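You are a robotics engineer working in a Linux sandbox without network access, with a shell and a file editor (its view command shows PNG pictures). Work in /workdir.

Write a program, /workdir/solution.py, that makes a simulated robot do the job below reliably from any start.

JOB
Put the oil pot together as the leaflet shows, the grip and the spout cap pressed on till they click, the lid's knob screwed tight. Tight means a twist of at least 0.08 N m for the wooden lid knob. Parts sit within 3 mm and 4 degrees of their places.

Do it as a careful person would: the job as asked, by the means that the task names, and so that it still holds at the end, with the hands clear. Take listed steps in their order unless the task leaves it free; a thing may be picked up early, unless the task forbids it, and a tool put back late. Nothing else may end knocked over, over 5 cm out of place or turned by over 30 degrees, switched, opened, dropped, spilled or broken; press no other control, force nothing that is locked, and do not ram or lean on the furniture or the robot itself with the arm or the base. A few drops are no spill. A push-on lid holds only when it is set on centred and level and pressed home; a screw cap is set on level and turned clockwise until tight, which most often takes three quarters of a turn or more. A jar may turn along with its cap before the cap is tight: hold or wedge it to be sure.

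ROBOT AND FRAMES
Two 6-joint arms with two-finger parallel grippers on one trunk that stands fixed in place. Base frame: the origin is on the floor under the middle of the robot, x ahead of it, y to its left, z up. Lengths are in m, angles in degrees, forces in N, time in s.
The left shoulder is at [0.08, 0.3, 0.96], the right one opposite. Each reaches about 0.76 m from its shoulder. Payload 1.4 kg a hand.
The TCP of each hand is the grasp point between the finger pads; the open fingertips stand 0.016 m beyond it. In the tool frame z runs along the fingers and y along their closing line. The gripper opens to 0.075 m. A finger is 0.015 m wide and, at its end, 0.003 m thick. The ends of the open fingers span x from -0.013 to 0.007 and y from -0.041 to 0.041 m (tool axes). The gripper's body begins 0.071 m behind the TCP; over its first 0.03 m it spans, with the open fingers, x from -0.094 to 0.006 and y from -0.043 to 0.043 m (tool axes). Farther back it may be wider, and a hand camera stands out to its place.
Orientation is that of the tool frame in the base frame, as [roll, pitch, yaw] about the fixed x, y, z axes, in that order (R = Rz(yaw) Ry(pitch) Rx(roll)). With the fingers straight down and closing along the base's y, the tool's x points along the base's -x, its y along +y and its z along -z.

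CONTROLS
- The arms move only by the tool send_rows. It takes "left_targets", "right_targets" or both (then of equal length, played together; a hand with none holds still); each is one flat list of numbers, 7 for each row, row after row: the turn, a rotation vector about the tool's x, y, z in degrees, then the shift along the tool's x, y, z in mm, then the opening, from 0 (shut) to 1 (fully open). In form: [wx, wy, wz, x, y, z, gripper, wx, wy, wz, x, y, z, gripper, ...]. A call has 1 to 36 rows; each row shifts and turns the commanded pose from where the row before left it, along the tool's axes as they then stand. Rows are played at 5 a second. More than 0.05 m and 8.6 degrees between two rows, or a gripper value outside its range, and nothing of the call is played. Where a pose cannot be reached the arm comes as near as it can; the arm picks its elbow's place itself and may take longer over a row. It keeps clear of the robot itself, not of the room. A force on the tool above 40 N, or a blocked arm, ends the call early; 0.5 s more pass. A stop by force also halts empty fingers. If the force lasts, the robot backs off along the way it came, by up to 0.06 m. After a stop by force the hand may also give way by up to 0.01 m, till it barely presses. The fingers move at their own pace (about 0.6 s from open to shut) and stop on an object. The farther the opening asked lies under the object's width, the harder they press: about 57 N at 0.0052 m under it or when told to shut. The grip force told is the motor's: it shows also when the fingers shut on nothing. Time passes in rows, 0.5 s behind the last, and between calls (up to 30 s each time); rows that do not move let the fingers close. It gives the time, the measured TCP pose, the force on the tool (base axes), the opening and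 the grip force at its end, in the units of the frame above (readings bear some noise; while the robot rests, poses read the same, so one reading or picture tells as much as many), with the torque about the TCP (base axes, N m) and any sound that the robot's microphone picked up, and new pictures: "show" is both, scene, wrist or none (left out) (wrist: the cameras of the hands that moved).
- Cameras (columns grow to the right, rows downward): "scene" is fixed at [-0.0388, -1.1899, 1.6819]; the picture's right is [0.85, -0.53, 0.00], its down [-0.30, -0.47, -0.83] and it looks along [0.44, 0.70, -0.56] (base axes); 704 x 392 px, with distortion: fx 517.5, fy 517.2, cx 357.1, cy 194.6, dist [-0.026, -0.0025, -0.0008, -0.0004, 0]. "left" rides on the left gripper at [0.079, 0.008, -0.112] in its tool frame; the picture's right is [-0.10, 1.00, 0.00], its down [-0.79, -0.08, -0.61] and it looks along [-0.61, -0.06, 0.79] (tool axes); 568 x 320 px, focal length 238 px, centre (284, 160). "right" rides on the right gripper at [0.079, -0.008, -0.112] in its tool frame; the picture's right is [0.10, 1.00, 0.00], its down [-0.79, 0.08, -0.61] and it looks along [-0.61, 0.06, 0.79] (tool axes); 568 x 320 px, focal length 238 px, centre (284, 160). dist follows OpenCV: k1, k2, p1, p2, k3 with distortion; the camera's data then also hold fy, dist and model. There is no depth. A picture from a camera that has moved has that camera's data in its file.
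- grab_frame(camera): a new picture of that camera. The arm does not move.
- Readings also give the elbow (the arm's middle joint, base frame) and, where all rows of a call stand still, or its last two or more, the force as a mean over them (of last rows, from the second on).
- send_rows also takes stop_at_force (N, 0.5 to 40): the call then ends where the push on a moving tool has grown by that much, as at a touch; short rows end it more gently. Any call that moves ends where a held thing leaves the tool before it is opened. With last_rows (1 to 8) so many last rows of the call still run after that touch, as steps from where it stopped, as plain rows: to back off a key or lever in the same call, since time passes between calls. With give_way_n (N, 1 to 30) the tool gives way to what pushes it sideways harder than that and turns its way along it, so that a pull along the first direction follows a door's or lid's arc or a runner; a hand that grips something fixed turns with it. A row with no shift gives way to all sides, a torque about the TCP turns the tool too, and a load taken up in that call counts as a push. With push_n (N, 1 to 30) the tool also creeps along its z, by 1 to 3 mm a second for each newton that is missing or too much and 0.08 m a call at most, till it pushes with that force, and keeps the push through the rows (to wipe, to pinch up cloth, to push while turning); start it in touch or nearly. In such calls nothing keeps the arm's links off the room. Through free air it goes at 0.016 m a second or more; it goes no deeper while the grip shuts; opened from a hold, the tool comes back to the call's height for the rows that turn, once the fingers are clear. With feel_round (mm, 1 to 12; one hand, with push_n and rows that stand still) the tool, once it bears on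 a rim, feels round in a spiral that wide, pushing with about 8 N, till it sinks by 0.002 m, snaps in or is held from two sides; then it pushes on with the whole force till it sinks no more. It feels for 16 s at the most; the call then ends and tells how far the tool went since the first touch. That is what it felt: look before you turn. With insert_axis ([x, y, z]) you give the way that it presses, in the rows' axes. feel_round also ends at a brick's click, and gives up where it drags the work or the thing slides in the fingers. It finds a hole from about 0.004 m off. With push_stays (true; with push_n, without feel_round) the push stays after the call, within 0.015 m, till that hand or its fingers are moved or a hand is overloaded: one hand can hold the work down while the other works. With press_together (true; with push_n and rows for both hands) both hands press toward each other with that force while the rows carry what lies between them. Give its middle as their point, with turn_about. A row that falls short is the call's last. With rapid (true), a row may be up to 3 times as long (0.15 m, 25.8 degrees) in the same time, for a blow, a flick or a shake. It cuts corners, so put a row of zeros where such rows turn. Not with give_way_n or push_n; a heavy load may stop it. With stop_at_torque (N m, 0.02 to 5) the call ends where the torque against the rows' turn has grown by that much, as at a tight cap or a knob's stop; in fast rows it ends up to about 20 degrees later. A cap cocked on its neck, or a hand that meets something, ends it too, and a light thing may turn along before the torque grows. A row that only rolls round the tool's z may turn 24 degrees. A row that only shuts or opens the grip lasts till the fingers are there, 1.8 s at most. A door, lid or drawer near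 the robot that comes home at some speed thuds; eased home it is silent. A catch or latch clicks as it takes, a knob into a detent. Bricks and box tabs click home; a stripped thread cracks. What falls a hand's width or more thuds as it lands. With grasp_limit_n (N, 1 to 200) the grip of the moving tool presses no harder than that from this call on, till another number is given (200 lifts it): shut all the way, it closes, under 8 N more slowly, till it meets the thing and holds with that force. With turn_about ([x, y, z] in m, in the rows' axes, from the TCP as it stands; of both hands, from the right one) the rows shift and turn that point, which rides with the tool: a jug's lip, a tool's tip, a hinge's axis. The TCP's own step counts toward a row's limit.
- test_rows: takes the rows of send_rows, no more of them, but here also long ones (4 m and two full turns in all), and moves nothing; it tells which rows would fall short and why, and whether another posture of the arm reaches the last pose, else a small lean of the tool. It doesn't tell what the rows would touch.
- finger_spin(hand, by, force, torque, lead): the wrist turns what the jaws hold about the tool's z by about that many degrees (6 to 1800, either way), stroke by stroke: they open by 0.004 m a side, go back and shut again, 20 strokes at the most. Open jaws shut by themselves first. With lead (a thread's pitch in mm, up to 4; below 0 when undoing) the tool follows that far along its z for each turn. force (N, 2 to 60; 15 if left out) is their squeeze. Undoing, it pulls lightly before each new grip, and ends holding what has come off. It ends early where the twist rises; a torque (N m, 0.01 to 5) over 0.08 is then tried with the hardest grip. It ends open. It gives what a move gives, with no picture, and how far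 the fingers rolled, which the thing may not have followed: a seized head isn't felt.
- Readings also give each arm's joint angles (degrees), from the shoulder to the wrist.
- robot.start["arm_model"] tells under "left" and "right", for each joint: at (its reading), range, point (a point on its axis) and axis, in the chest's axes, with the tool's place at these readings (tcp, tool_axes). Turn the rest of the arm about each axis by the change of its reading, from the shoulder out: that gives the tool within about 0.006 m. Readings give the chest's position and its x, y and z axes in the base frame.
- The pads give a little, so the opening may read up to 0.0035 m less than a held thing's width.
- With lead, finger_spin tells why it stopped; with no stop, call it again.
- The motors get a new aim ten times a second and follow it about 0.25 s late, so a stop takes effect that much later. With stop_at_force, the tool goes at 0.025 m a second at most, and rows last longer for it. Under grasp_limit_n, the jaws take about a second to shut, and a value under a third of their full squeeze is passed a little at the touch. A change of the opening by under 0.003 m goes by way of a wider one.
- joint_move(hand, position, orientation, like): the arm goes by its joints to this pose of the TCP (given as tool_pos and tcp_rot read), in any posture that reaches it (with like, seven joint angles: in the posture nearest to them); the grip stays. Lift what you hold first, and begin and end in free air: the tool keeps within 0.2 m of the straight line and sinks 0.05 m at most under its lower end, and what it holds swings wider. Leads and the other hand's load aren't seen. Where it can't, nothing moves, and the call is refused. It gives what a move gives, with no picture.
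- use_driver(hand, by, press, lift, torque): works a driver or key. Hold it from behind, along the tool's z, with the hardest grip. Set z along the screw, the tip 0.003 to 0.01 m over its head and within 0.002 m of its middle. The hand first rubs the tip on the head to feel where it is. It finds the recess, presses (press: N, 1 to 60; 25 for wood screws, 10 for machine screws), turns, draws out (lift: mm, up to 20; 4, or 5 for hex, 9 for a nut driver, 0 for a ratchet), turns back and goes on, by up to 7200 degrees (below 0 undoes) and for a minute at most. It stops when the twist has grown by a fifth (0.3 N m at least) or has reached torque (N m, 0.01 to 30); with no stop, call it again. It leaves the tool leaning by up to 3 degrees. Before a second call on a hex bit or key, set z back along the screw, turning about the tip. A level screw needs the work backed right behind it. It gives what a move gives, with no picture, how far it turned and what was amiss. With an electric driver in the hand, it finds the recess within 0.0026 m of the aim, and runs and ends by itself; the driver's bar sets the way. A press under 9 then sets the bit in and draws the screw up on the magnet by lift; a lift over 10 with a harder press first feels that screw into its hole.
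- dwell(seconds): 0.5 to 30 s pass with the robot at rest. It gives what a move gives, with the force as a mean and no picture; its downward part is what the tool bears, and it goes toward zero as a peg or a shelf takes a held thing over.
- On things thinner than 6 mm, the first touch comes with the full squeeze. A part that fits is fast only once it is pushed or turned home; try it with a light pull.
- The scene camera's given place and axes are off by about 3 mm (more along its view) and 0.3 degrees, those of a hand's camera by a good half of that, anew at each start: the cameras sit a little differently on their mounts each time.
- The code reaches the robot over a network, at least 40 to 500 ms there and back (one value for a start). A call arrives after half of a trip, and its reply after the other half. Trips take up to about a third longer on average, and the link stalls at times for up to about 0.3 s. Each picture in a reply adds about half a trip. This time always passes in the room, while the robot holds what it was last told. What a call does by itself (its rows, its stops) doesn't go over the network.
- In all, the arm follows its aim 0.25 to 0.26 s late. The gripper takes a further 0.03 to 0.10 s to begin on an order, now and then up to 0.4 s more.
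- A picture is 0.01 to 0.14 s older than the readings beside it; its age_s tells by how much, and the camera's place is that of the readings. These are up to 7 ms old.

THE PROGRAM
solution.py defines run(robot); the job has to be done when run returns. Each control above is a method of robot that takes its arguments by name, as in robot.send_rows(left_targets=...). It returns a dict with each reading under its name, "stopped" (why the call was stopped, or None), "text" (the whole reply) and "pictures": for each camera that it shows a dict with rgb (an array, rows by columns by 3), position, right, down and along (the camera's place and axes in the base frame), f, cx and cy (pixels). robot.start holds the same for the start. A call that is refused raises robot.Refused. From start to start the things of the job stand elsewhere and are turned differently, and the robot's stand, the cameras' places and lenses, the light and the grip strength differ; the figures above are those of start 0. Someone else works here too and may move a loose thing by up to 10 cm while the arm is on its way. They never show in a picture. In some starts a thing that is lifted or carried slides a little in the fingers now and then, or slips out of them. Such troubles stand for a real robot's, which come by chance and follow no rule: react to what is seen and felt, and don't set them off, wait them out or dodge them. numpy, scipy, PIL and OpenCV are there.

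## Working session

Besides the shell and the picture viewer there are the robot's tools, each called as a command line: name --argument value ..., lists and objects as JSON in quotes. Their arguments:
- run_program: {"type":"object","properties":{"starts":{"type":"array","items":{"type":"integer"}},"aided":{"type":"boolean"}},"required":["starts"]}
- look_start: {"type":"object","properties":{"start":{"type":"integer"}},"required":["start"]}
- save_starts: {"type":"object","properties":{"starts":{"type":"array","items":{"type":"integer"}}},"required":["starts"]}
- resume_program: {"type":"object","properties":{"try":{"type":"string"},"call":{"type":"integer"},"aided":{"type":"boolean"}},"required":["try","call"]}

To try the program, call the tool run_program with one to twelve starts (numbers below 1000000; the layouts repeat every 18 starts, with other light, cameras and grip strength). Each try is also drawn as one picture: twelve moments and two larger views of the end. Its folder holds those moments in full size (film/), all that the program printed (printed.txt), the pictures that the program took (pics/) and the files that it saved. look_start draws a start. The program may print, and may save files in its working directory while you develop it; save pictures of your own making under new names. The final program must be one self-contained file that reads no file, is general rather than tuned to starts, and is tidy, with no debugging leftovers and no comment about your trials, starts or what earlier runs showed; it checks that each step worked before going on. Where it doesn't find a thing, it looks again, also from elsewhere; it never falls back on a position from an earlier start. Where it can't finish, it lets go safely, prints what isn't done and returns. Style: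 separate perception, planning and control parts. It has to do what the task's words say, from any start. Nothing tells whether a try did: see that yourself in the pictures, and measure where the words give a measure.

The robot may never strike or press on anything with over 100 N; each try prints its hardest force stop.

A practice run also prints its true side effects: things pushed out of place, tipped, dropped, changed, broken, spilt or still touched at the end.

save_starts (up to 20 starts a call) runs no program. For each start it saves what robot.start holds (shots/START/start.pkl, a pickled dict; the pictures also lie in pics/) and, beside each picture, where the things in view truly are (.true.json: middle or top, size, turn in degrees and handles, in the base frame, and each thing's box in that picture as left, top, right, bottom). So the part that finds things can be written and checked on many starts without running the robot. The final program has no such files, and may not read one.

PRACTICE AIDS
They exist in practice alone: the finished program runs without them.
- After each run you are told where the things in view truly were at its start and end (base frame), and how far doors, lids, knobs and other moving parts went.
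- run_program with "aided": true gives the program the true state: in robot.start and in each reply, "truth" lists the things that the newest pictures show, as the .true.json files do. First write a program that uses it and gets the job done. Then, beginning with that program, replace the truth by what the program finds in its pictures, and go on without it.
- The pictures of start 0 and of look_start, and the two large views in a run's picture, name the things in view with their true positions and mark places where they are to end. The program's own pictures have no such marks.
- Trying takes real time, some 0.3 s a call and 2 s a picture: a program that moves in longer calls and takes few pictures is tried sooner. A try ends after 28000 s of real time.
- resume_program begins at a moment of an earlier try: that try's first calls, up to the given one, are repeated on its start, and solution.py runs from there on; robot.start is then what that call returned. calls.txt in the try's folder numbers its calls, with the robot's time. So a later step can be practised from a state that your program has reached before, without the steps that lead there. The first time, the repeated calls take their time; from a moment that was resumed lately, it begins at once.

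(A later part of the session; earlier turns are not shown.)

```bash
cd /workdir; cat $(ls -d runs/* | tail -1)/trace.txt
```

```text
[4]   travel left [367.7 412.  989.2] q [-20.  15.  85.  73.  91.   0.] err [ 1.4  0.9 -0.9 -0.2 -0.4 -0. ]
[7]   travel left [382.5 243.1 989.2] q [10. 15. 85. 72. 90.  0.] err [ 0.1 -1.1  0.8 -0.2 -0.1 -0.4]
[10]   travel left [333.9  70.2 989.2] q [39. 22. 75. 75. 89. -0.] err [-1.8 -1.1 -1.3  0.1  0.1 -0.3]
[13]   travel left [285.5 382.1 999.2] q [-20.  -4. 103.  73.  90.   0.] err [-0.9  0.6 -0.5 -0.  -0.1  0.1]
[14]   travel right [ 367.7 -412.   989.2] q [-20.  15.  85.  72.  91.   0.] err [-0.6 -0.7 -0.1  0.2 -0.2 -0.2]
[17]   travel right [ 382.5 -243.1  989.2] q [10. 15. 85. 72. 90.  0.] err [-0.3  1.2 -0.3  0.1 -0.   0.3]
[20]   travel right [333.9 -70.2 989.2] q [39. 21. 76. 74. 89. -0.] err [-0.7  1.9 -1.3 -0.3  0.3  0.3]
[23]   travel right [ 285.5 -382.1  999.2] q [-20.  -4. 103.  73.  90.   0.] err [-1.1  0.6  0.6 -0.  -0.3 -0.3]
[23] look 0 scene 
[23]   search 0 pot False [(0.66, [498.0, 28.0])] 
[23]   search 0 cup True [(0.96, [501.0, 225.0]), (0.96, [523.0, 231.0])] err[-2.4 10.5  0. ] tilt 0.0/0
[23]   search 0 cartridge False [(0.37, [492.0, 88.0]), (0.27, [492.0, -22.0])] 
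[23]   search 0 grip True [(0.93, [358.0, 88.0])] err[-3.5  7.5 -0. ] tilt 0.0/0
[23]   search 0 cap True [(0.83, [392.0, 28.0])] err[-2.3  7.9 -0. ] tilt 0.0/0
[23] look 1 left cup+.96/52/1.0/1.0/1 grip+.89/24/1.0/1.0/0 cap+1.00/13/.8/1.0/0 cup+.99/137/.9/1.0/3
[23]   search 1 strainer False [(0.26, [604.0, 290.0])] 
[23]   search 1 lid True [(0.9, [405.0, 403.0]), (0.89, [405.0, 403.0])] err[-0.6  2.7 -2.9] tilt 0.5/0
[23] look 2 left lid+.89/97/1.0/1.0/2 cup+.96/108/1.0/1.0/3 grip+.91/64/.9/1.0/2 cap+1.00/25/1.0/.7/0 lid+1.00/77/1.0/.7/3
[23]   search 2 pot True [(0.85, [494.0, 17.0])] err[ 4.2  8.3 -0. ] tilt 0.0/0 yaw 91.0
[23]   search 2 strainer False [(0.41, [501.0, -193.0])] 
[23] look 3 left pot+.88/113/1.0/.9/1 pot+.86/106/.9/.6/3 cup+.82/116/.9/1.0/0 grip+.97/67/1.0/1.0/0 cap+1.00/28/1.0/1.0/0
[23]   search 3 strainer True [(0.62, [501.0, -188.0])] err[ 13.6 -11.7   0.3] tilt 0.0/0 yaw 91.0
[23]   search 3 knob True [(0.89, [382.0, -253.0]), (0.84, [378.0, -249.0])] err[ 0.3  0.3 -0. ] tilt 0.0/0
[23] look 4 right stra+.62/29/1.0/.9/1 knob+.94/16/.9/.6/0 stra+.71/72/1.0/1.0/2 knob+1.00/42/1.0/1.0/1
[23]   search 4 cartridge True [(1.0, [411.0, -346.0])] err[-0.3 -0.7 -0. ] tilt 0.0/0
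[23] look 5 right cart+1.00/128/1.0/1.0/2 pot+.85/94/1.0/.8/1 cart+.85/116/1.0/1.0/1 stra+.73/69/1.0/1.0/0 grip+.98/62/1.0/1.0/0 knob+1.00/44/1.0/1.0/0 cap+1.00/30/1.0/1.0/0
[23] look 6 right pot+.87/96/1.0/.8/2 cup+.93/43/1.0/.7/0 stra+.71/83/1.0/1.0/1 grip+.86/25/1.0/.3/0 cap+.96/27/1.0/1.0/0
[23]   search 0 lid False [(0.38, [407.0, 409.0]), (0.31, [401.0, 409.0])] err[-3.9  0.2 -1.2] tilt 0.6/0
[23] look 0 scene pot+.80/73/.9/1.0/4 cup+.96/52/1.0/1.0/0 stra+.87/20/1.0/.3/0 grip+.89/24/1.0/1.0/0 cap+1.00/13/.8/1.0/0 lid-.28/11/1.0/1.0/-1
[23]   turn strainer [53.8 -5.1] err[-0.9  0.7  0.3] tilt 0.0/0 yaw 1.0
[23]   turn pot [102.5  -1.1] err[-1.7  1.1 -0.1] tilt 0.0/0 yaw 1.0
[23] survey 88.95136880874634 [[ 355. -380.]
 [ 575.  410.]]
[23] pot err[-1.7  1.1 -0.1] tilt 0.0/0 yaw 1.0
[23] cup err[-2.8  2.5  0.1] tilt 0.1/0
[23] cartridge err[ 0.2 -0.2 -0.1] tilt 0.0/0
[23] strainer err[-0.9  0.7  0.3] tilt 0.0/0 yaw 1.0
[23] grip err[-2.7  1.3 -0.1] tilt 0.0/0
[23] knob err[-0.1  0.3  0.1] tilt 0.0/0
[23] cap err[-2.   0.7  0. ] tilt 0.0/0
[23] lid err[-3.9  0.2 -1.2] tilt 0.6/0
[23] CHECKPOINT grip
[23] plan grip 0.22872895533508064 right 19.99999999999997 0.22928524017333984
[24]   travel right [356.6  73.6 891.2] q [52. 37. 74. 47. 87. -5.] err [-1.3  0.6 -2.9 -0.2  0.1  0.2]
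[26] look 7 right pot+.67/173/.8/.5/3 cup+.89/89/1.0/.2/0 grip+.93/99/1.0/1.0/0 cap+1.00/24/1.0/.3/0 lid?1.00/11/.0/.0/-1
[28]   settle right True [ 0.5  1.  -0.6  0.2 -0.   0.1]
[31]   settle right True [ 0.2 -0.4  0.8 -0.  -0.  -0. ]
[32]   TEXT {'grasp_limit_n': 40} right joints allow a turn about the tool's z of: [120.0, -110.0]
[32]   fingers right 0.0 -> 26.9 39.0
[36] look 8 right pot+.65/174/.9/.4/2 cup+.75/76/1.0/.1/1 grip+.99/75/1.0/1.0/1 cap+1.00/39/1.0/.7/0
[36] grip err[-1.1  0.9  0. ] tilt 0.9/1 [-0.9 -0.8 -0.7 -0.1 -0.1  0.3]
[37]   travel right [487.5 -83.2 914.8] q [27. 37. 69. 52. 93. 12.] err [ 0.9  0.4 -3.2 -0.2  0.4 -0.2]
[39] look 9 right pot+.81/267/.9/1.0/2 cup+.93/92/1.0/.9/1 stra+.60/58/1.0/.2/0 grip+1.00/74/1.0/1.0/1
[40]   travel left [417.   33.1 935.8] q [ 30.   9. 118.   2.  70. -18.] err [-2.7 -1.8 -2.9  0.1  0.2 -0.7]
[42] look 10 left pot+.75/199/1.0/.4/4 cart+.55/46/1.0/1.0/1 stra+.62/53/.9/1.0/1 grip+.81/29/1.0/.6/0 knob+.82/31/.9/1.0/1
[42] grip err[-0.7  0.7  0. ] tilt 0.4/1 pot err[-1.4  0.4 -0.1] tilt 0.0/0 yaw 0.5
[48]   settle right True [-0.6  0.2 -1.   0.   0.  -0. ]
[48] CHECKPOINT grip_over
[49] down rel [ 0.1 -0.1 43.1] lag [-0.9 -1.8 -2.9] F [ 3.  -0.1  0.4] w 26.9
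[50] down rel [ 0.1 -0.1 41. ] lag [-0.9 -1.9 -2. ] F [-0.2  0.  -0.1] w 26.9
[51] down rel [-0.   0.3 38.7] lag [-1.  -1.6 -1.3] F [1.2 0.7 0.2] w 26.9
[52] down rel [-0.1  0.1 35.7] lag [-1.2 -1.7 -1.3] F [1.5 0.8 1.8] w 26.9
[53] down rel [ 0.1  0.6 33.7] lag [-0.9 -1.9 -0.3] F [ 0.3 -0.1 -0.1] w 26.9
[54] down rel [-0.2  0.8 31.7] lag [-1.  -1.9  0.8] F [1.  0.4 1.4] w 26.9
[55] down rel [-0.5 -0.  28.9] lag [-1.7 -1.5  1. ] F [-1.7 -0.3 -0.3] w 26.9
[56] down rel [ 0.4 -0.  27.5] lag [-1.2 -1.6  2.6] F [2.3 2.7 1.5] w 26.9
[57] down rel [ 0.3  0.  25.4] lag [-1.  -1.5  3.6] F [0.4 0.3 1.4] w 26.9
[58] down rel [ 0.4 -0.2 22.1] lag [-1.1 -1.5  3.2] F [1.  0.9 1.3] w 26.9
[59] down rel [ 0.2 -0.3 18.6] lag [-1.1 -1.4  2.7] F [-0.9 -0.8  0.8] w 26.9
[60] down rel [-0.2  0.3 16.2] lag [-1.3 -1.1  3.3] F [2.8 0.5 1.9] w 26.9
[61] down rel [-0.4  0.4 12.5] lag [-1.  -1.5  2.7] F [0.9 0.5 0.8] w 26.9
[62] down rel [-0.3  0.  10.7] lag [-1.2 -1.5  3.8] F [-0.5  0.5  1.1] w 26.9
[63] down rel [-0.7 -0.1  3.3] lag [-1.9 -1.6 -0.5] F [3.3 2.7 0.7] w 26.9
[64] down rel [-0.4  0.6  2.4] lag [-2.  -1.1  1.6] F [-1.8 -0.3  0.1] w 26.9
[65] down rel [-0.1  0.   0.9] lag [-2.  -1.1  3.1] F [-2.2 -1.3  1.2] w 26.9
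[66] down rel [0.  0.  0.7] lag [-1.7 -1.4  5.9] F [-1.2 -0.9  4.4] w 26.9
[67]   TEXT {} right joints allow a turn about the tool's z of: [100.0, -130.0] | heard: snap
[67] down rel [ 0.1 -0.6  0.2] lag [-2.  -1.3  8.3] F [3.4 1.3 1.4] w 26.9
[68] down rel [-0.1 -0.5 -0.4] lag [-2.1 -1.5 10.8] F [1.6 0.9 5.4] w 26.9
[69] down rel [ 0.3  0.  -0.4] lag [-2.4 -1.4 13.8] F [3.7 0.4 6.1] w 26.9
[71] look 11 left pot+.80/218/1.0/.4/0 cart+.55/44/1.0/1.0/0 stra+.63/52/.9/.8/0 grip+.95/19/1.0/.1/0 knob+.84/32/.9/1.0/0
[72]    TRUE grip [0.494, -0.083, 0.843] 50.0 0 err[ 0.1  0.2 -0.7] tilt 0.4/0
[72]    TRUE pot [0.496, 0.007, 0.838] -91.0 0 err[-1.3  0.4 -0.1] tilt 0.1/0 yaw 0.5
[73]   TEXT {'push_n': 12, 'insert_axis': [0.34776727834670135, 0.002857484340511484, 0.9375765328198928]} right joints allow a turn about the tool's z of: [100.0, -130.0]
[73] push rel [ 0.9 -0.1 -1.1] lag [-2.2 -1.4 12.8] F [ 1.4  0.8 12.2] w 26.9
[75] look 12 left pot+.81/219/1.0/.4/1 cart+.54/43/1.0/1.0/0 stra+.67/54/.9/.8/0 grip+1.00/20/1.0/.1/1 knob+.79/30/.9/1.0/0
[76]   TEXT {'push_n': 20, 'insert_axis': [0.3524000671770972, 0.00355550936474992, 0.9358426956528191]} right joints allow a turn about the tool's z of: [100.0, -130.0]
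[76] push rel [ 1.4  0.3 -2.2] lag [-2.3 -0.9 11.5] F [-1.  -0.9 17.8] w 26.7
[78] look 13 left pot+.78/211/1.0/.4/1 cart+.54/43/1.0/1.0/0 stra+.66/53/.9/.8/0 grip+.85/17/1.0/.1/1 knob+.79/30/.9/1.0/0
[79]   TEXT {'push_n': 30, 'insert_axis': [0.36429414061419396, 0.002707513903644663, 0.9312800054133168]} right joints allow a turn about the tool's z of: [100.0, -130.0]
[79] push rel [ 1.7  0.4 -4.3] lag [-1.9 -0.7  9.5] F [-6.4 -3.5 25.3] w 26.7
[81] look 14 left pot+.82/220/1.0/.4/3 cart+.53/42/.9/1.0/0 stra+.65/53/.9/.8/0 grip+.80/16/1.0/.1/1 knob+.87/33/.9/1.0/0
[82]    TRUE grip [0.495, -0.083, 0.843] 50.0 0 err[-0.4  0.2 -4.9] tilt 1.5/0
[82]    TRUE pot [0.496, 0.007, 0.838] -91.0 0 err[-1.3  0.3 -0.1] tilt 0.1/0 yaw 0.6
[83]   fingers right 35.8 -> 35.6 0.0
[83] open rel [ 13.9   4.4 -39.1] lag [ 10.2   2.2 -25. ] F [-1.6 -2.4 15. ] w 35.6
[84] up rel [0. 0. 0.] lag [  0.8  -0.7 -43.7] F [-0.3 -0.6  6. ] w 35.4
[86] look 15 right pot+.82/172/1.0/.9/2 stra?.47/72/1.0/.3/-1 grip+.98/79/1.0/1.0/4
[88] look 16 left pot+.79/216/.9/.4/8 cart+.81/26/.9/.3/0 stra+.65/53/.8/.9/0 grip+.93/14/1.0/.0/0 knob+.89/34/.9/1.0/0
[89]    TRUE grip [0.497, -0.08, 0.843] 50.0 0 err[-1.5  0.8  0.5] tilt 0.3/0
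[89]    TRUE pot [0.497, 0.01, 0.838] -90.0 0 err[-1.8  0.6 -0.1] tilt 0.1/0 yaw 0.1
[89] grip [96.8  0.4 22.4  0.4  0.1 -0. ]
[89] CHECKPOINT cap
[89] plan cap 2.123433306310944 left 35.0 1.8351635932922363
[90]   travel right [ 285.5 -382.1  999.2] q [-20.  -5. 118.  58.  91.   3.] err [-1.3 -3.  60.8  0.1 -0.2 -0.1]
[91]   travel left [382.8  19.2 857.9] q [ 47.  25. 105.  25. 115.  38.] err [-0.8 -0.9 -2.5  0.3  0.3 -0.1]
[93]   search 17 pot True [(0.56, [623.0, 14.0])] err[169.8 211.   -6.7] tilt 11.9/0 yaw 107.0
[93] look 17 left pot-.13/20/.6/.5/-1 cup+.76/183/1.0/1.0/5 stra-.15/22/.2/1.0/-1 grip-.00/0/.0/.8/-1 cap+1.00/61/1.0/1.0/1 pot+.65/30/.9/.9/6
[95]   settle left True [ 0.8  0.3 -0.4 -0.1 -0.1 -0.1]
[98]   settle left True [-0.1 -0.8  0.2  0.   0.1 -0. ]
[99]   TEXT {'grasp_limit_n': 40} left joints allow a turn about the tool's z of: [160.0, -80.0]
[99]   fingers left 0.0 -> 20.8 34.8
[102] look 18 left pot?.20/2/1.0/.4/-1 cup+.77/189/.9/1.0/0 stra-.13/19/.2/1.0/-1 cap+1.00/29/1.0/.9/2
[102] cap err[0.4 0.9 0.6] tilt 0.6/1 [-1.1  0.8 -0.7  0.  -0.1  0. ]
[103]   TEXT {} left hand out of reach, approached as far as the arm can: row 19 (row 19: joint 4 at its end (1 is at the shoulder); short by 0.004 m and 3.0 degrees) | left joints allow a turn about the tool's z of: [0.0, -30.0]
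[103] Traceback (most recent call last):
  File "solution.py", line 1480, in run
    job.bring(name,carry); say(name,tdiff(sc,name),'pot',tdiff(sc,'pot'))
    ~~~~~~~~~^^^^^^^^^^^^
  File "solution.py", line 1389, in bring
    arm.travel(self.tool_for(name, carry, raised(self.seat_pose(name), seat.depth + self.STANDOFF + 0.004)))
    ~~~~~~~~~~^^^^^^^^^^^^^^^^^^^^^^^^^^^^^^^^^^^^^^^^^^^^^^^^^^^^^^^^^^^^^^^^^^^^^^^^^^^^^^^^^^^^^^^^^^^^^^
  File "solution.py", line 1430, in g
    r=f(self,*a,**k)
  File "solution.py", line 1247, in travel
    raise Setback(f"the {self.hand} hand was stopped on its way")
<run_path>.Setback: the left hand was stopped on its way
```

```bash
cd /workdir && ls && ls src dev runs && wc -l src/*.py dev/*.py && cat mk.sh && cat src/a_geometry.py
```

```text
__pycache__
dev
mk.sh
mont.py
pics
runs
shots
solution.py
src
start0
dev:
ba0.py
base0.py
boxfit.py
e1.py
e2.py
e3.py
e4.py
em.py
fit0.py
geo.py
geolib.py
jba.pkl
jba.py
kin.py
lm.py
off.py
par.json
spy.py
t1.py
t2.py
t3.py
x1.py

runs:
002_start0
003_start4
004_start2
004_start5
005_start4
006_start4
007_start1
007_start3
007_start7
008_start1

src:
a_geometry.py
b_shapes.py
c_vision.py
d_filter.py
e_scene.py
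f_planning.py
g_arm.py
h_job.py
   279 src/a_geometry.py
    72 src/b_shapes.py
   253 src/c_vision.py
   179 src/d_filter.py
   217 src/e_scene.py
   181 src/f_planning.py
    93 src/g_arm.py
   123 src/h_job.py
    69 dev/ba0.py
    74 dev/base0.py
    30 dev/boxfit.py
    26 dev/e1.py
    33 dev/e2.py
    20 dev/e3.py
    33 dev/e4.py
    39 dev/em.py
    25 dev/fit0.py
    65 dev/geo.py
    46 dev/geolib.py
    88 dev/jba.py
    55 dev/kin.py
    22 dev/lm.py
    25 dev/off.py
    67 dev/spy.py
    29 dev/t1.py
    20 dev/t2.py
    14 dev/t3.py
    38 dev/x1.py
  2215 total
#!/bin/sh
cd /workdir; cat src/[a-z]_*.py > solution.py; for f in "$@"; do cat dev/$f.py >> solution.py; done; python -m py_compile solution.py
"""Assemble the strainer oil pot in the leaflet's order.

Geometry:   rigid transforms, the arms' kinematics and the shapes of the parts.
Perception: fits the shapes to picture edges; one filter holds the parts' poses and the arms' errors.
Planning:   chooses hands, grasps and paths that are in reach and clear of things.
Control:    moves the hands, and carries out and checks the steps of the job.
"""
import functools
import itertools
from collections import namedtuple

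import cv2
import numpy as np
from scipy.ndimage import gaussian_filter1d, maximum_filter1d
from scipy.spatial import ConvexHull, cKDTree
from scipy.spatial.transform import Rotation

# ======================================================================================
# Geometry
# ======================================================================================

MM = 0.001
DEG = np.pi / 180
UP = np.array([0.0, 0.0, 1.0])
HANDS = ("left", "right")
FULL_OPENING = 0.075
BOARD_TOP = 0.788
COUNTER_TOP = 0.780


def skew(v):
    return np.array([[0.0, -v[2], v[1]], [v[2], 0.0, -v[0]], [-v[1], v[0], 0.0]])


def rotation(vector):
    return cv2.Rodrigues(np.asarray(vector, float))[0]


def rotation_vector(matrix):
    return Rotation.from_matrix(matrix).as_rotvec()


def frame(position=(0.0, 0.0, 0.0), axes=np.eye(3)):
    pose = np.eye(4)
    pose[:3, :3], pose[:3, 3] = axes, position
    return pose


def upright(position, yaw=0.0):
    return frame(position, rotation(UP * yaw))


def inverse(pose):
    return frame(-pose[:3, :3].T @ pose[:3, 3], pose[:3, :3].T)


def apply(pose, points):
    return np.asarray(points) @ pose[:3, :3].T + pose[:3, 3]


def step_to_pose(step):
    return frame(step[:3], rotation(step[3:]))


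def pose_to_step(pose):
    return np.r_[pose[:3, 3], rotation_vector(pose[:3, :3])]


def adjoint(pose):
    """Carries a small shift and turn from the pose's own axes to those of its parent."""
    axes = pose[:3, :3]
    return np.block([[axes, skew(pose[:3, 3]) @ axes], [np.zeros((3, 3)), axes]])


def shifted(pose, shift):
    return frame(pose[:3, 3] + shift, pose[:3, :3])


def raised(pose, height):
    return shifted(pose, UP * height)


def yaw_of(pose):
    return np.arctan2(pose[1, 0] - pose[0, 1], pose[0, 0] + pose[1, 1])


def tilt_of(pose):
    return np.arccos(np.clip(pose[2, 2], -1, 1))


def wrapped(angle):
    return (angle + np.pi) % (2 * np.pi) - np.pi


def length(vectors):
    return np.linalg.norm(vectors, axis=-1)


def other_hand(hand):
    return HANDS[1 - HANDS.index(hand)]


class Chain:
    """Forward and inverse kinematics of one arm, from the model that the robot gives."""

    JOINTS = [0, 1, 3, 4, 5, 6]

    def __init__(self, start, hand):
        model = start["arm_model"][hand]
        chest = frame(start["chest position"], np.transpose(start["chest axes"]))
        self.home = np.radians(model["at"])[self.JOINTS]
        self.limits = np.radians(model["range"])[self.JOINTS]
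        self.limits[2, 0] = 24 * DEG  # the elbow stays short of straight
        self.points = apply(chest, model["point"])[self.JOINTS]
        axes = np.array(model["axis"])[self.JOINTS] @ chest[:3, :3].T
        self.axes = axes / length(axes)[:, None]
        self.tool = step_to_pose(pose_to_step(chest @ frame(model["tcp"], np.transpose(model["tool_axes"]))))
        self.base = self.points[0]
        wrist = self.points[5] + self.axes[5] * (self.axes[5] @ (self.points[4] - self.points[5]))
        self.wrist = apply(inverse(self.tool), wrist)
        self.links = length(np.diff([*self.points[1:4], wrist], axis=0))
        self.signs = np.sign(self.angles(self.forward(self.home + 0.05)[0]) - self.angles(self.tool))
        self.zero = self.home - self.signs * self.angles(self.tool)

    def forward(self, joints):
        """The tool's pose, and each joint's twist and place in the base frame."""
        turn, shift = np.eye(3), np.zeros(3)
        points, axes = np.empty((6, 3)), np.empty((6, 3))
        for i in range(6):
            points[i], axes[i] = turn @ self.points[i] + shift, turn @ self.axes[i]
            turn = turn @ rotation(self.axes[i] * (joints[i] - self.home[i]))
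            shift = points[i] - turn @ self.points[i]
        return frame(shift, turn) @ self.tool, np.vstack([np.cross(points, axes).T, axes.T]), points

    def bearing(self, point):
        return np.arctan2(point[1] - self.base[1], point[0] - self.base[0])

    def solve(self, pose):
        """Joint angles that give this pose; out of reach, those of the arm stretched toward it."""
        return self.zero + self.signs * self.angles(pose)

    def angles(self, pose):
        upper, fore, last = self.links
        wrist, shoulder = apply(pose, self.wrist) - self.base, self.points[1] - self.base
        bearing = np.arctan2(wrist[1], wrist[0])
        out, side, up = rotation(-UP * bearing) @ pose[:3, :3]
        pitch = np.arctan2(-up[2], out[2])
        hinge = -np.sin(pitch) * out - np.cos(pitch) * up
        ahead = length(wrist[:2]) - length(shoulder[:2]) - last * np.cos(pitch)
        above = wrist[2] - shoulder[2] + last * np.sin(pitch)
        bend = np.arccos(np.clip((ahead ** 2 + above ** 2 - upper ** 2 - fore ** 2) / (2 * upper * fore), -1, 1))
        stoop = np.arctan2(ahead, above) - np.arctan2(fore * np.sin(bend), upper + fore * np.cos(bend))
        return np.array([bearing, stoop, bend, pitch - stoop - bend, np.arcsin(np.clip(side[2], -1, 1)),
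                         np.arctan2(hinge[1], hinge[0])])

    def room(self, joints):
        """How far the joints are from their nearest limit."""
        return min((joints - self.limits[:, 0]).min(), (self.limits[:, 1] - joints).min())


BOARD, RED, WOOD, CREAM, STEEL, BLACK = range(6)


class Shape:
    """A part as turned profiles about upright axes, level plates and a thin red ring, given in mm.

    The part's origin is the middle of its foot. A profile is (x of its axis, corners); it runs
    outward along the bottom and back along the top, each corner being (radius, height, material
    of the face that ends there). A plate is (x from, x to, y from, y to, height).
    A ring is (radius, height, width).
    """

    def __init__(self, profiles, plates=(), ring=None):
        faces = [(x, a[0], a[1], b[0] - a[0], b[1] - a[1] or 0.05, b[2])
                 for x, corners in profiles for a, b in zip(corners, corners[1:])]
        self.x, self.r, self.z, self.dr, self.dz = np.array(faces)[:, :5].T * MM
        self.material = np.array(faces)[:, 5].astype(int)
        self.plates = np.reshape(plates, (-1, 5)) * MM
        self.ring = None if ring is None else np.array(ring) * MM
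        self.radius = self.r.max()
        self.height = (self.z + self.dz).max()
        self.extent = max((np.abs(self.x) + self.r).max(), np.abs(self.plates[:, :4]).max(initial=0) + MM)
        self.design = profiles, plates, ring
        self.body = Shape([item for item in profiles if item[0] == 0], ring=ring) if plates else self

    def carrying(self, riders):
        """The shape together with the round bodies of others, each given with the place (m) of its foot."""
        profiles, plates, ring = self.design
        more = [(round(foot[0] / MM, 1), [(r, z + foot[2] / MM, material) for r, z, material in rider.design[0][0][1]])
                for rider, foot in riders]
        return Shape(profiles + more, plates, ring)

    def distance(self, points):
        """How far the points are from the shape's skin."""
        out, up = np.hypot(points[:, :1] - self.x, points[:, 1:2]) - self.r, points[:, 2:] - self.z
        along = np.clip((out * self.dr + up * self.dz) / (self.dr ** 2 + self.dz ** 2), 0, 1)
        nearest = np.hypot(out - along * self.dr, up - along * self.dz).min(1)
        for x0, x1, y0, y1, z in self.plates:
            nearest = np.minimum(nearest, length(points - np.clip(points, [x0, y0, z], [x1, y1, z])))
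        return nearest

    def skin(self, count=24):
        """Points on the shape's rims and corners."""
        angle = np.linspace(0, 2 * np.pi, count, endpoint=False)[:, None]
        rims = np.stack([self.x + self.r * np.cos(angle), self.r * np.sin(angle), self.z + 0 * angle], -1)
        corners = [(x, y, plate[4]) for plate in self.plates for x in plate[:2] for y in plate[2:4]]
        return np.vstack([rims.reshape(-1, 3), np.reshape(corners, (-1, 3))])

    def cast(self, origin, rays):
        """How far along each ray it first meets the shape, and the material there."""
        depth, material = np.full(len(rays), np.inf), np.full(len(rays), BOARD)
        to_middle = UP * self.height / 2 - origin
        close = length(np.cross(rays, to_middle)) < length(rays) * np.hypot(self.extent, self.height / 2)
        if not close.any():
            return depth, material
        dx, dy, dz = rays[close].T[:, :, None]
        ox, oy, oz = origin[0] - self.x, origin[1], origin[2] - self.z
        slope = self.dr / self.dz
        radius = self.r + slope * oz
        a = dx * dx + dy * dy - (slope * dz) ** 2
        b = ox * dx + oy * dy - radius * slope * dz
        with np.errstate(invalid="ignore", divide="ignore"):
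            root = np.sqrt(b * b - a * (ox * ox + oy * oy - radius * radius))
            t = np.stack([(-b - root) / a, (-b + root) / a])
            along = (oz + t * dz) / self.dz
            t = np.where((t > 0) & (along >= 0) & (along <= 1), t, np.inf).min(0)
            flat = (self.plates[:, 4] - origin[2]) / dz
        px, py = origin[0] + flat * dx, origin[1] + flat * dy
        x0, x1, y0, y1 = self.plates[:, :4].T
        t = np.hstack([t, np.where((flat > 0) & (px > x0) & (px < x1) & (py > y0) & (py < y1), flat, np.inf)])
        depth[close] = t.min(1)
        material[close] = np.r_[self.material, [STEEL] * len(self.plates)][t.argmin(1)]
        return depth, np.where(np.isfinite(depth), material, BOARD)

    def outline(self, eye, spacing):
        """Points and tangents of all that may show as an edge from the eye, and which lie on the ring."""
        normal = np.stack([self.dz, -self.dr]) / np.hypot(self.dr, self.dz)
        pieces = []

        def circle(x, r, z):
            angle = np.linspace(0, 2 * np.pi, max(8, int(2 * np.pi * r / spacing)), endpoint=False)
            out = np.c_[np.cos(angle), np.sin(angle), 0 * angle]
            return r * out + [x, 0, z], out

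        def line(a, b):
            count = int(round(length(b - a) / spacing))
            share = (np.arange(count)[:, None] + 0.5) / max(count, 1)
            pieces.append((a + share * (b - a), np.tile((b - a) / length(b - a), (count, 1))))

        for i, (x, r, z) in enumerate(zip(self.x, self.r, self.z)):
            if r > 0 and (self.ring is None or length(self.ring[:2] - [r, z]) > self.ring[2]):
                points, out = circle(x, r, z)
                outward, upward = ((eye - points) * out).sum(1), eye[2] - z
                before, after = (normal[0, k] * outward + normal[1, k] * upward > 0 for k in (i - 1, i))
                marked = self.material[i] != self.material[i - 1] or normal[:, i] @ normal[:, i - 1] < 0.85
                keep = (before != after) | (before & marked)
                pieces.append((points[keep], np.cross(UP, out[keep])))
            if abs(normal[0, i]) > 0.05:
                cosine = (r - normal[1, i] * (eye[2] - z) / normal[0, i]) / np.hypot(eye[0] - x, eye[1])
                for side in (-1, 1) if abs(cosine) < 1 else ():
                    angle = np.arctan2(eye[1], eye[0] - x) + side * np.arccos(cosine)
                    out = np.array([np.cos(angle), np.sin(angle), 0])
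                    line(r * out + [x, 0, z], (r + self.dr[i]) * out + [x, 0, z + self.dz[i]])
        for x0, x1, y0, y1, z in self.plates:
            corners = np.array([[x0, y0, z], [x1, y0, z], [x1, y1, z], [x0, y1, z]])
            for k in range(4):
                line(corners[k - 1], corners[k])
        plain = sum(len(piece[0]) for piece in pieces)
        if self.ring is not None:
            points, out = circle(0, *self.ring[:2])
            pieces.append((points, np.cross(UP, out)))
        points, tangents = (np.vstack(column) for column in zip(*pieces))
        return points, tangents, np.arange(len(points)) >= plain


def profile(material, *corners, x=0):
    return x, [(corner + (material,))[:3] for corner in corners]
```

```bash
cd /workdir && cat src/b_shapes.py src/c_vision.py
```

```text
SHAPES = {
    "pot": Shape([profile(CREAM, (0, 0), (55, 0), (57.9, 3), (57.9, 99), (56, 99), (56, 3), (0, 3)),
                  profile(STEEL, (0, 0), (4.6, 0), (4.6, 17), (12, 17), (12, 21.6), (4.8, 21.6), (4.8, 60.4),
                          (0, 60.4), x=97),
                  profile(CREAM, (0, 60), (7.6, 60), (7.6, 78.3), (11, 78.3), (11, 82.3), (7, 82.3), (7, 91.5),
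                          (5.6, 93.3), (4.4, 93.3), (0, 93.3, BLACK), x=-84.2)],
                 plates=[(57, 88, -8, 8, 19.3)], ring=(57, 98.9, 3)),
    "cup": Shape([profile(RED, (0, 0), (30.4, 0), (30.4, 32), (51.4, 32), (52.6, 33.7), (52.6, 57.6), (59.6, 57.6),
                          (59.6, 58.6), (51.4, 58.6), (51.4, 78), (50.6, 78), (50.6, 32.6), (30, 32.4), (30, 1),
                          (0, 1))]),
    "cartridge": Shape([profile(CREAM, (0, 0), (25, 0), (27.9, 2), (27.9, 9), (27.9, 34.3, BLACK), (27.9, 40.5),
                                (0, 40.5))]),
    "strainer": Shape([profile(STEEL, (0, 0), (29.5, 0), (48.4, 23), (55.5, 23), (55.5, 23.7), (47.6, 23.7),
                               (30.9, 2.2), (0, 2.2))], plates=[(-11.2, 11.2, -82, -54, 23.7)]),
    "grip": Shape([profile(WOOD, (0, 0), (13.9, 0), (13.9, 60.8), (9.1, 66), (0, 66))]),
    "knob": Shape([profile(WOOD, (0, 0), (10.6, 0), (10.6, 12), (16.9, 13), (16.9, 22), (13, 26), (0, 26))]),
    "cap": Shape([profile(RED, (0, 0), (10.9, 0), (10.9, 15.7), (9.1, 18), (0, 18))]),
    "lid": Shape([profile(CREAM, (0, 0), (43, 0), (43, 8.1), (55.4, 8.1), (11.7, 16.3), (11.7, 25.6, STEEL),
                          (2.8, 25.6, STEEL), (2.8, 35, STEEL), (0, 35, STEEL))], ring=(55.4, 8.1, 2)),
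}

# Where each part goes, in the leaflet's order: on which part, the place of its foot there, and how far it slides in.
Seat = namedtuple("Seat", "carrier foot depth")
SEATS = {name: Seat(carrier, np.array([x, 0, z]) * MM, depth * MM) for name, carrier, x, z, depth in (
    ("grip", "pot", 97, 21.6, 39), ("cap", "pot", -84.2, 82.3, 11), ("cup", "pot", 0, 42.4, 58),
    ("cartridge", "cup", 0, 1.5, 77), ("strainer", "cup", 0, 55, 23), ("lid", "strainer", 0, 16.6, 7),
    ("knob", "lid", 0, 25.6, 9.4))}


def foot_on_pot(name):
    return np.zeros(3) if name == "pot" else SEATS[name].foot + foot_on_pot(SEATS[name].carrier)


# Cuts through a finger from its tip back, in tool axes (mm): z, the far edge's x and the thickness.
FINGER_CUTS = np.array([(16, -6, 2.5), (-10, -30, 6), (-30, -53, 13.5), (-50, -92, 21), (-70, -94, 21)]) * MM
FINGER_EDGE = 6.5 * MM
FINGERTIP = np.array([0, 0, FINGER_CUTS[0, 0]])
PALM = np.array(list(itertools.product((-94, 4), (-44, 44), (-62, -100)))) * MM
MOTOR = np.array(list(itertools.product((-74, -14), (-30, 30), (-100, -200)))) * MM
CAMERA = np.array([79, 0, -112]) * MM


def hand_pieces(opening):
    """The hand as convex pieces of eight corners, the fingertips first."""
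    fingers = [np.array([((cut[1], FINGER_EDGE)[near], side * (opening / 2 + outer * cut[2]), cut[0])
                         for near in (0, 1) for outer in (0, 1) for cut in FINGER_CUTS[i:i + 2]])
               for i in range(len(FINGER_CUTS) - 1) for side in (-1, 1)]
    return fingers + [PALM, MOTOR]


def cube(half):
    return np.array(list(itertools.product((-half, half), repeat=3)))


class Hull:
    """A dark body made of convex pieces, each given by its corners."""

    def __init__(self, pieces):
        planes = [np.unique(ConvexHull(piece).equations.round(6), axis=0) for piece in pieces]
        self.first = np.cumsum([0] + [len(some) for some in planes[:-1]])
        self.planes = np.vstack(planes) - [0, 0, 0, 1.5 * MM]

    def cast(self, origin, rays):
        """How far along each ray it first meets the body, and the material there."""
        closing = rays @ self.planes[:, :3].T + 1e-12
        t = -(self.planes[:, :3] @ origin + self.planes[:, 3]) / closing
        enter = np.maximum.reduceat(np.where(closing < 0, t, -np.inf), self.first, axis=1)
        leave = np.minimum.reduceat(np.where(closing > 0, t, np.inf), self.first, axis=1)
        depth = np.where((enter > 0) & (enter < leave), enter, np.inf).min(1)
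        return depth, np.where(np.isfinite(depth), BLACK, BOARD)


# ======================================================================================
# Perception: pictures and edge fitting
# ======================================================================================

# log(red / green) of each material; shadows hardly change it.
HUE = np.array([-0.32, 1.1, 0.42, 0.06, 0.02, 0.0])

Edges = namedtuple("Edges", "points pixels normals sides ring scale")
Fit = namedtuple("Fit", "pose information gradient share count sought")


def hue(colours):
    return np.log((colours[..., 0] + 6) / (colours[..., 1] + 6))


def lightness(colours):
    return np.log(colours.mean(-1) + 10)


class View:
    """One picture with its lens and the readings that go with it."""

    def __init__(self, camera, picture, readings):
        self.camera, self.readings = camera, readings
        self.rgb = np.asarray(picture["rgb"], np.float32)
        self.size = np.array(self.rgb.shape[1::-1])
        self.focal = np.array([picture["f"], picture.get("fy", picture["f"])])
        self.centre = np.array([picture["cx"], picture["cy"]]) - 0.5
        self.distortion = picture.get("dist")
        axes = np.column_stack([picture["right"], picture["down"], picture["along"]])
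        self.told_pose = step_to_pose(pose_to_step(frame(picture["position"], axes)))

    def project(self, points):
        """Pixels of points given in the camera's axes."""
        xy = points[..., :2] / np.maximum(points[..., 2:], 0.005)
        if self.distortion is not None:
            k1, k2, p1, p2, k3 = self.distortion
            xy = np.clip(xy, -1.8, 1.8)
            x, y, r2 = xy[..., 0], xy[..., 1], (xy ** 2).sum(-1)
            bounded = np.minimum(r2, 3.0)
            gain = 1 + bounded * (k1 + bounded * (k2 + bounded * k3))
            xy = np.stack([x * gain + 2 * p1 * x * y + p2 * (r2 + 2 * x * x),
                           y * gain + 2 * p2 * x * y + p1 * (r2 + 2 * y * y)], -1)
        return xy * self.focal + self.centre

    def rays(self, pixels):
        """Directions, in the camera's axes, of these pixels."""
        rays = np.c_[(pixels - self.centre) / self.focal, np.ones(len(pixels))]
        for _ in range(4):
            rays[:, :2] += (pixels - self.project(rays)) / self.focal
        return rays

    def lattice(self, spacing):
        """Pixels spread evenly over the picture, as rows by columns by 2."""
        return np.stack(np.meshgrid(*(np.arange(0, size, spacing) + (spacing - 1) / 2 for size in self.size)), -1)

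    def shows(self, pixels):
        return ((pixels > 2) & (pixels < self.size - 3)).all(-1)

    def colours(self, pixels):
        """Colours at a two-dimensional array of pixels."""
        return cv2.remap(self.rgb, pixels.astype(np.float32), None, cv2.INTER_LINEAR, borderMode=cv2.BORDER_REPLICATE)


def cast_all(placed, rays):
    """Depth and material of the nearest of the (shape, pose in the camera) along each ray."""
    hits = [shape.cast(inverse(pose)[:3, 3], rays @ pose[:3, :3]) for shape, pose in placed]
    depth, material = (np.array(column) for column in zip(*hits))
    return depth.min(0), material[depth.argmin(0), np.arange(len(rays))]


def visible_edges(view, shape, pose, others, beyond=0.0):
    """The edges that the shape shows at this pose in the camera, with the materials on their two sides."""
    pixel = max(pose[2, 3], 0.08) / view.focal[0]
    outline = shape.outline(inverse(pose)[:3, 3], 2.5 * pixel)
    points, tangents, ring = (column[length(outline[0][:, :2]) >= beyond] for column in outline)
    seen, tangents = apply(pose, points), tangents @ pose[:3, :3].T
    across = np.cross(tangents, seen)
    across /= length(across)[:, None]
    depth, material = cast_all([(shape, pose)] + others, np.vstack([seen - 1e-4 * across, seen + 1e-4 * across]))
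    buried = ((1 - depth.reshape(2, -1)) * length(seen)).min(0)
    keep = (buried < np.where(ring, 3, 0.5) * MM) & (seen[:, 2] > 0.04)
    pixels = view.project(seen)
    along = view.project(seen + 1e-4 * tangents) - pixels
    sideways = (view.project(seen + 1e-4 * across) - pixels) / 1e-4
    normals = along[:, ::-1] * [1, -1] / (length(along)[:, None] + 1e-12)
    scale = (normals * sideways).sum(1)
    edges = Edges(points, pixels, normals * np.sign(scale)[:, None], material.reshape(2, -1).T, ring, np.abs(scale))
    return select(edges, keep)


def select(edges, keep):
    return Edges(*(column[keep] for column in edges))


def expected_steps(edges):
    """Signs of the steps in hue and in lightness across each edge, 0 where they are not known."""
    change = HUE[edges.sides[:, 1]] - HUE[edges.sides[:, 0]]
    dark, light = edges.sides == BLACK, edges.sides == CREAM
    return (np.sign(change) * (np.abs(change) > 0.2) * ~edges.ring,
            (dark[:, 0] & light[:, 1]) * 1.0 - (dark[:, 1] & light[:, 0]))


def is_telling(edges):
    hue_sign, light_sign = expected_steps(edges)
    return (hue_sign != 0) | (light_sign != 0) | edges.ring


def edge_strength(edges, before, middle, after):
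    """From 0 to 1, how well the colours across each edge (edges by trials by 3) match what it should show."""
    hue_sign, light_sign = (sign[:, None] for sign in expected_steps(edges))
    hue_before, hue_after = hue(before), hue(after)
    light_step = lightness(after) - lightness(before)
    warm = HUE[edges.sides].max(1)[:, None]
    warm_seen = np.maximum(hue_before, hue_after)
    by_hue = np.clip(hue_sign * (hue_after - hue_before) / (0.14 + 0.22 * warm) - 0.3, 0, 1)
    by_hue *= np.where(warm > 0.2, warm_seen > 0.1 * warm, np.abs(warm_seen) < 0.28)
    by_light = np.clip(light_sign * light_step / 0.4 - 0.3, 0, 1)
    by_shade = np.clip(np.abs(light_step) / 0.25 - 0.25, 0, 0.7)
    by_ring = np.clip((hue(middle) - np.maximum(hue_before, hue_after)) / 0.06 - 0.2, 0, 1) * (hue(middle) > 0.02)
    return np.where(edges.ring[:, None], by_ring, np.where(hue_sign, by_hue, np.where(light_sign, by_light, by_shade)))


def edge_candidates(view, shape, edges, reach):
    """Offsets (px) along each edge's normal at which the picture has such an edge, and their strengths."""
    pad = 10
    offsets = np.arange(-2 * reach - pad, 2 * reach + pad + 1) / 2
    across = edges.pixels[:, None] + offsets[:, None] * edges.normals[:, None]
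    along = (edges.normals[:, ::-1] * [1, -1])[:, None]
    colours = sum(view.colours(across + k * along) for k in (-1, 0, 1)) / 3
    slopes = gaussian_filter1d(colours, 1.3, axis=1, order=1)
    colours = gaussian_filter1d(colours, 0.7, axis=1)
    rows, columns = np.arange(len(across))[:, None], np.arange(pad - 1, len(offsets) - pad + 1)
    response = length(slopes)[:, columns]
    half = np.zeros((len(across), 1), int)
    if edges.ring.any():
        half[edges.ring, 0] = np.clip(np.round(edges.scale[edges.ring] * shape.ring[2]), 2, 5)
        redder = slopes[..., 0] - slopes[..., 1]
        both = np.sqrt(np.maximum(redder[rows, columns - half], 0) * np.maximum(-redder[rows, columns + half], 0))
        response = np.where(edges.ring[:, None], both, response)
    left, middle, right = response[:, :-2], response[:, 1:-1], response[:, 2:]
    peak = (middle > left) & (middle >= right)
    columns = columns[1:-1]
    strength = edge_strength(edges, colours[rows, columns - half - 3], colours[:, columns], colours[rows, columns + half + 3])
    return offsets[columns] + peak * 0.25 * (right - left) / np.maximum(2 * middle - left - right, 1e-6), strength * peak


def pose_jacobian(view, pose, edges):
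    """How each edge moves along its normal (px) with a shift and turn of the part in its own axes."""
    seen = apply(pose, edges.points)
    slope = np.stack([((view.project(seen + 1e-5 * axis) - edges.pixels) * edges.normals).sum(1)
                      for axis in pose[:3, :3].T], 1) / 1e-5
    return np.hstack([slope, np.cross(edges.points, slope)])


def best_shift(edges, strength, reach):
    """Each edge's offset (px) under the shift of the whole outline that meets most candidates."""
    grid = np.array(list(itertools.product(np.arange(-reach, reach + 1), repeat=2)))
    grid = grid[length(grid) <= reach]
    telling = is_telling(edges)
    spread = gaussian_filter1d(maximum_filter1d(strength[telling], 5, axis=1), 1.5, axis=1)
    index = np.round(2 * (edges.normals[telling] @ grid.T + reach)).astype(int)
    score = np.take_along_axis(spread, index, 1).sum(0) * (1 - 0.15 * length(grid) / reach)
    return edges.normals @ grid[score.argmax()]


def fit_shape(view, shape, guess, covariance, others, reach):
    """Fits the shape's pose in the camera to the picture, starting within reach (px) of the guess."""
    prior = np.zeros((7, 7))
    prior[:6, :6], prior[6, 6] = np.linalg.inv(covariance), 1 / 0.2 ** 2  # the last is the outline's bleed, px
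    pose = guess
    for stage, widths in enumerate(((3.0, 2.5, 2.0, 1.5), (1.5, 1.1, 0.8), (0.8, 0.7, 0.7))):
        edges = visible_edges(view, shape, pose, others)
        edges = select(edges, view.shows(edges.pixels))
        telling = is_telling(edges)
        if telling.sum() < 8:
            return None
        offsets, strength = edge_candidates(view, shape, edges, reach + 3 if stage == 0 else 5)
        jacobian = np.c_[pose_jacobian(view, pose, edges), expected_steps(edges)[0]]
        to_guess = np.r_[pose_to_step(inverse(pose) @ guess), 0]
        expected = best_shift(edges, strength[:, 6:-6], reach) if stage == 0 else np.zeros(len(telling))
        trust = np.where(edges.ring, 2.0, np.where(telling, 1.0, 0.5 * (stage > 0))) / 0.7 ** 2
        for width in widths:
            liking = strength * np.exp(-0.5 * ((offsets - expected[:, None]) / width) ** 2)
            found = offsets[np.arange(len(offsets)), liking.argmax(1)]
            weighted = jacobian.T * liking.max(1) * trust / max(1.0, width ** 2)
            information, gradient = weighted @ jacobian, weighted @ found
            step = np.linalg.solve(information + prior, gradient + prior @ to_guess)
            expected = jacobian @ step
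        pose = pose @ step_to_pose(step[:6])
    met = telling & (liking.max(1) > 0.25)
    gradient = gradient - information[:, :6] @ step[:6]
    bleed = information[:6, 6] / (information[6, 6] + prior[6, 6])
    return Fit(pose, information[:6, :6] - np.outer(bleed, information[6, :6]), gradient[:6] - bleed * gradient[6],
               met.sum() / telling.sum(), met.sum(), telling.sum())


def face_spots(shape, pose, others):
    """Points (camera's axes) spread over what the shape shows of itself, and their materials."""
    skin = apply(pose, shape.skin(12))
    flat = skin[:, :2] / np.maximum(skin[:, 2:], 0.02)
    shares = np.array(list(itertools.product(np.linspace(0.16, 0.84, 6), repeat=2)))
    rays = np.c_[flat.min(0) + shares * np.ptp(flat, axis=0), np.ones(len(shares))]
    depth, material = cast_all([(shape, pose)], rays)
    keep = depth < (cast_all(others, rays)[0] if others else np.inf)
    return rays[keep] * depth[keep, None], material[keep]


def looks_like(materials, colours):
    """Whether the colours (spots by trials by 3) may be those of the spots' materials."""
    red, yellow = hue(colours), np.log((colours[..., 1] + 6) / (colours[..., 2] + 6))
    grey, bright = np.abs(red - 0.05) < 0.22, colours.mean(-1)
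    tests = np.stack([red < -0.17, (red > 0.4) & (red > 1.3 * yellow), (red > 0.16) & (red < 0.8) & (yellow > 0.6 * red),
                      grey & (bright > 45), grey & (yellow < 0.28), grey & (bright < 85)])
    return tests[materials, np.arange(len(materials))]


def colour_share(view, shape, pose, others):
    """The share of the shape's face that has its colours, and the share that is in sight."""
    spots, materials = face_spots(shape, pose, others)
    pixels = view.project(spots)
    shown = view.shows(pixels)
    if not shown.any():
        return 0.0, 0.0
    matches = looks_like(materials, view.colours(pixels[:, None]))[shown]
    return matches.mean(), shown.sum() / len(face_spots(shape, pose, [])[0])


def score_shifts(view, shape, pose, shifts, is_free):
    """How well the picture shows the shape at each of many small shifts (camera's axes) of its pose."""
    scores = np.zeros(len(shifts))
    spots, materials = face_spots(shape, pose, [])
    if len(spots) < 8:
        return scores
    pixels = view.project(spots[:, None] + shifts)
    free = is_free(pixels)
    coloured = (looks_like(materials, view.colours(pixels)) & free).sum(0) / np.maximum(free.sum(0), 1)
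    likely = (free.mean(0) > 0.55) & (coloured > 0.65)
    if not likely.any():
        return scores
    edges = visible_edges(view, shape, pose, [])
    telling = np.flatnonzero(is_telling(edges))
    if len(telling) < 8:
        return scores
    edges = select(edges, telling[::1 + len(telling) // 50])
    pixels = view.project(apply(pose, edges.points)[:, None] + shifts[likely])
    free, normals = is_free(pixels), edges.normals[:, None] * np.where(edges.ring, 1.3, 0.8)[:, None, None]
    before, after = view.colours(pixels - 3 * normals), view.colours(pixels + 3 * normals)
    strength = np.max([edge_strength(edges, before, view.colours(pixels + k * normals), after) for k in (-1, 0, 1)], 0)
    scores[likely] = coloured[likely] * (strength * free).sum(0) / (0.8 * free.sum(0) + 0.2 * len(free))
    return scores
```

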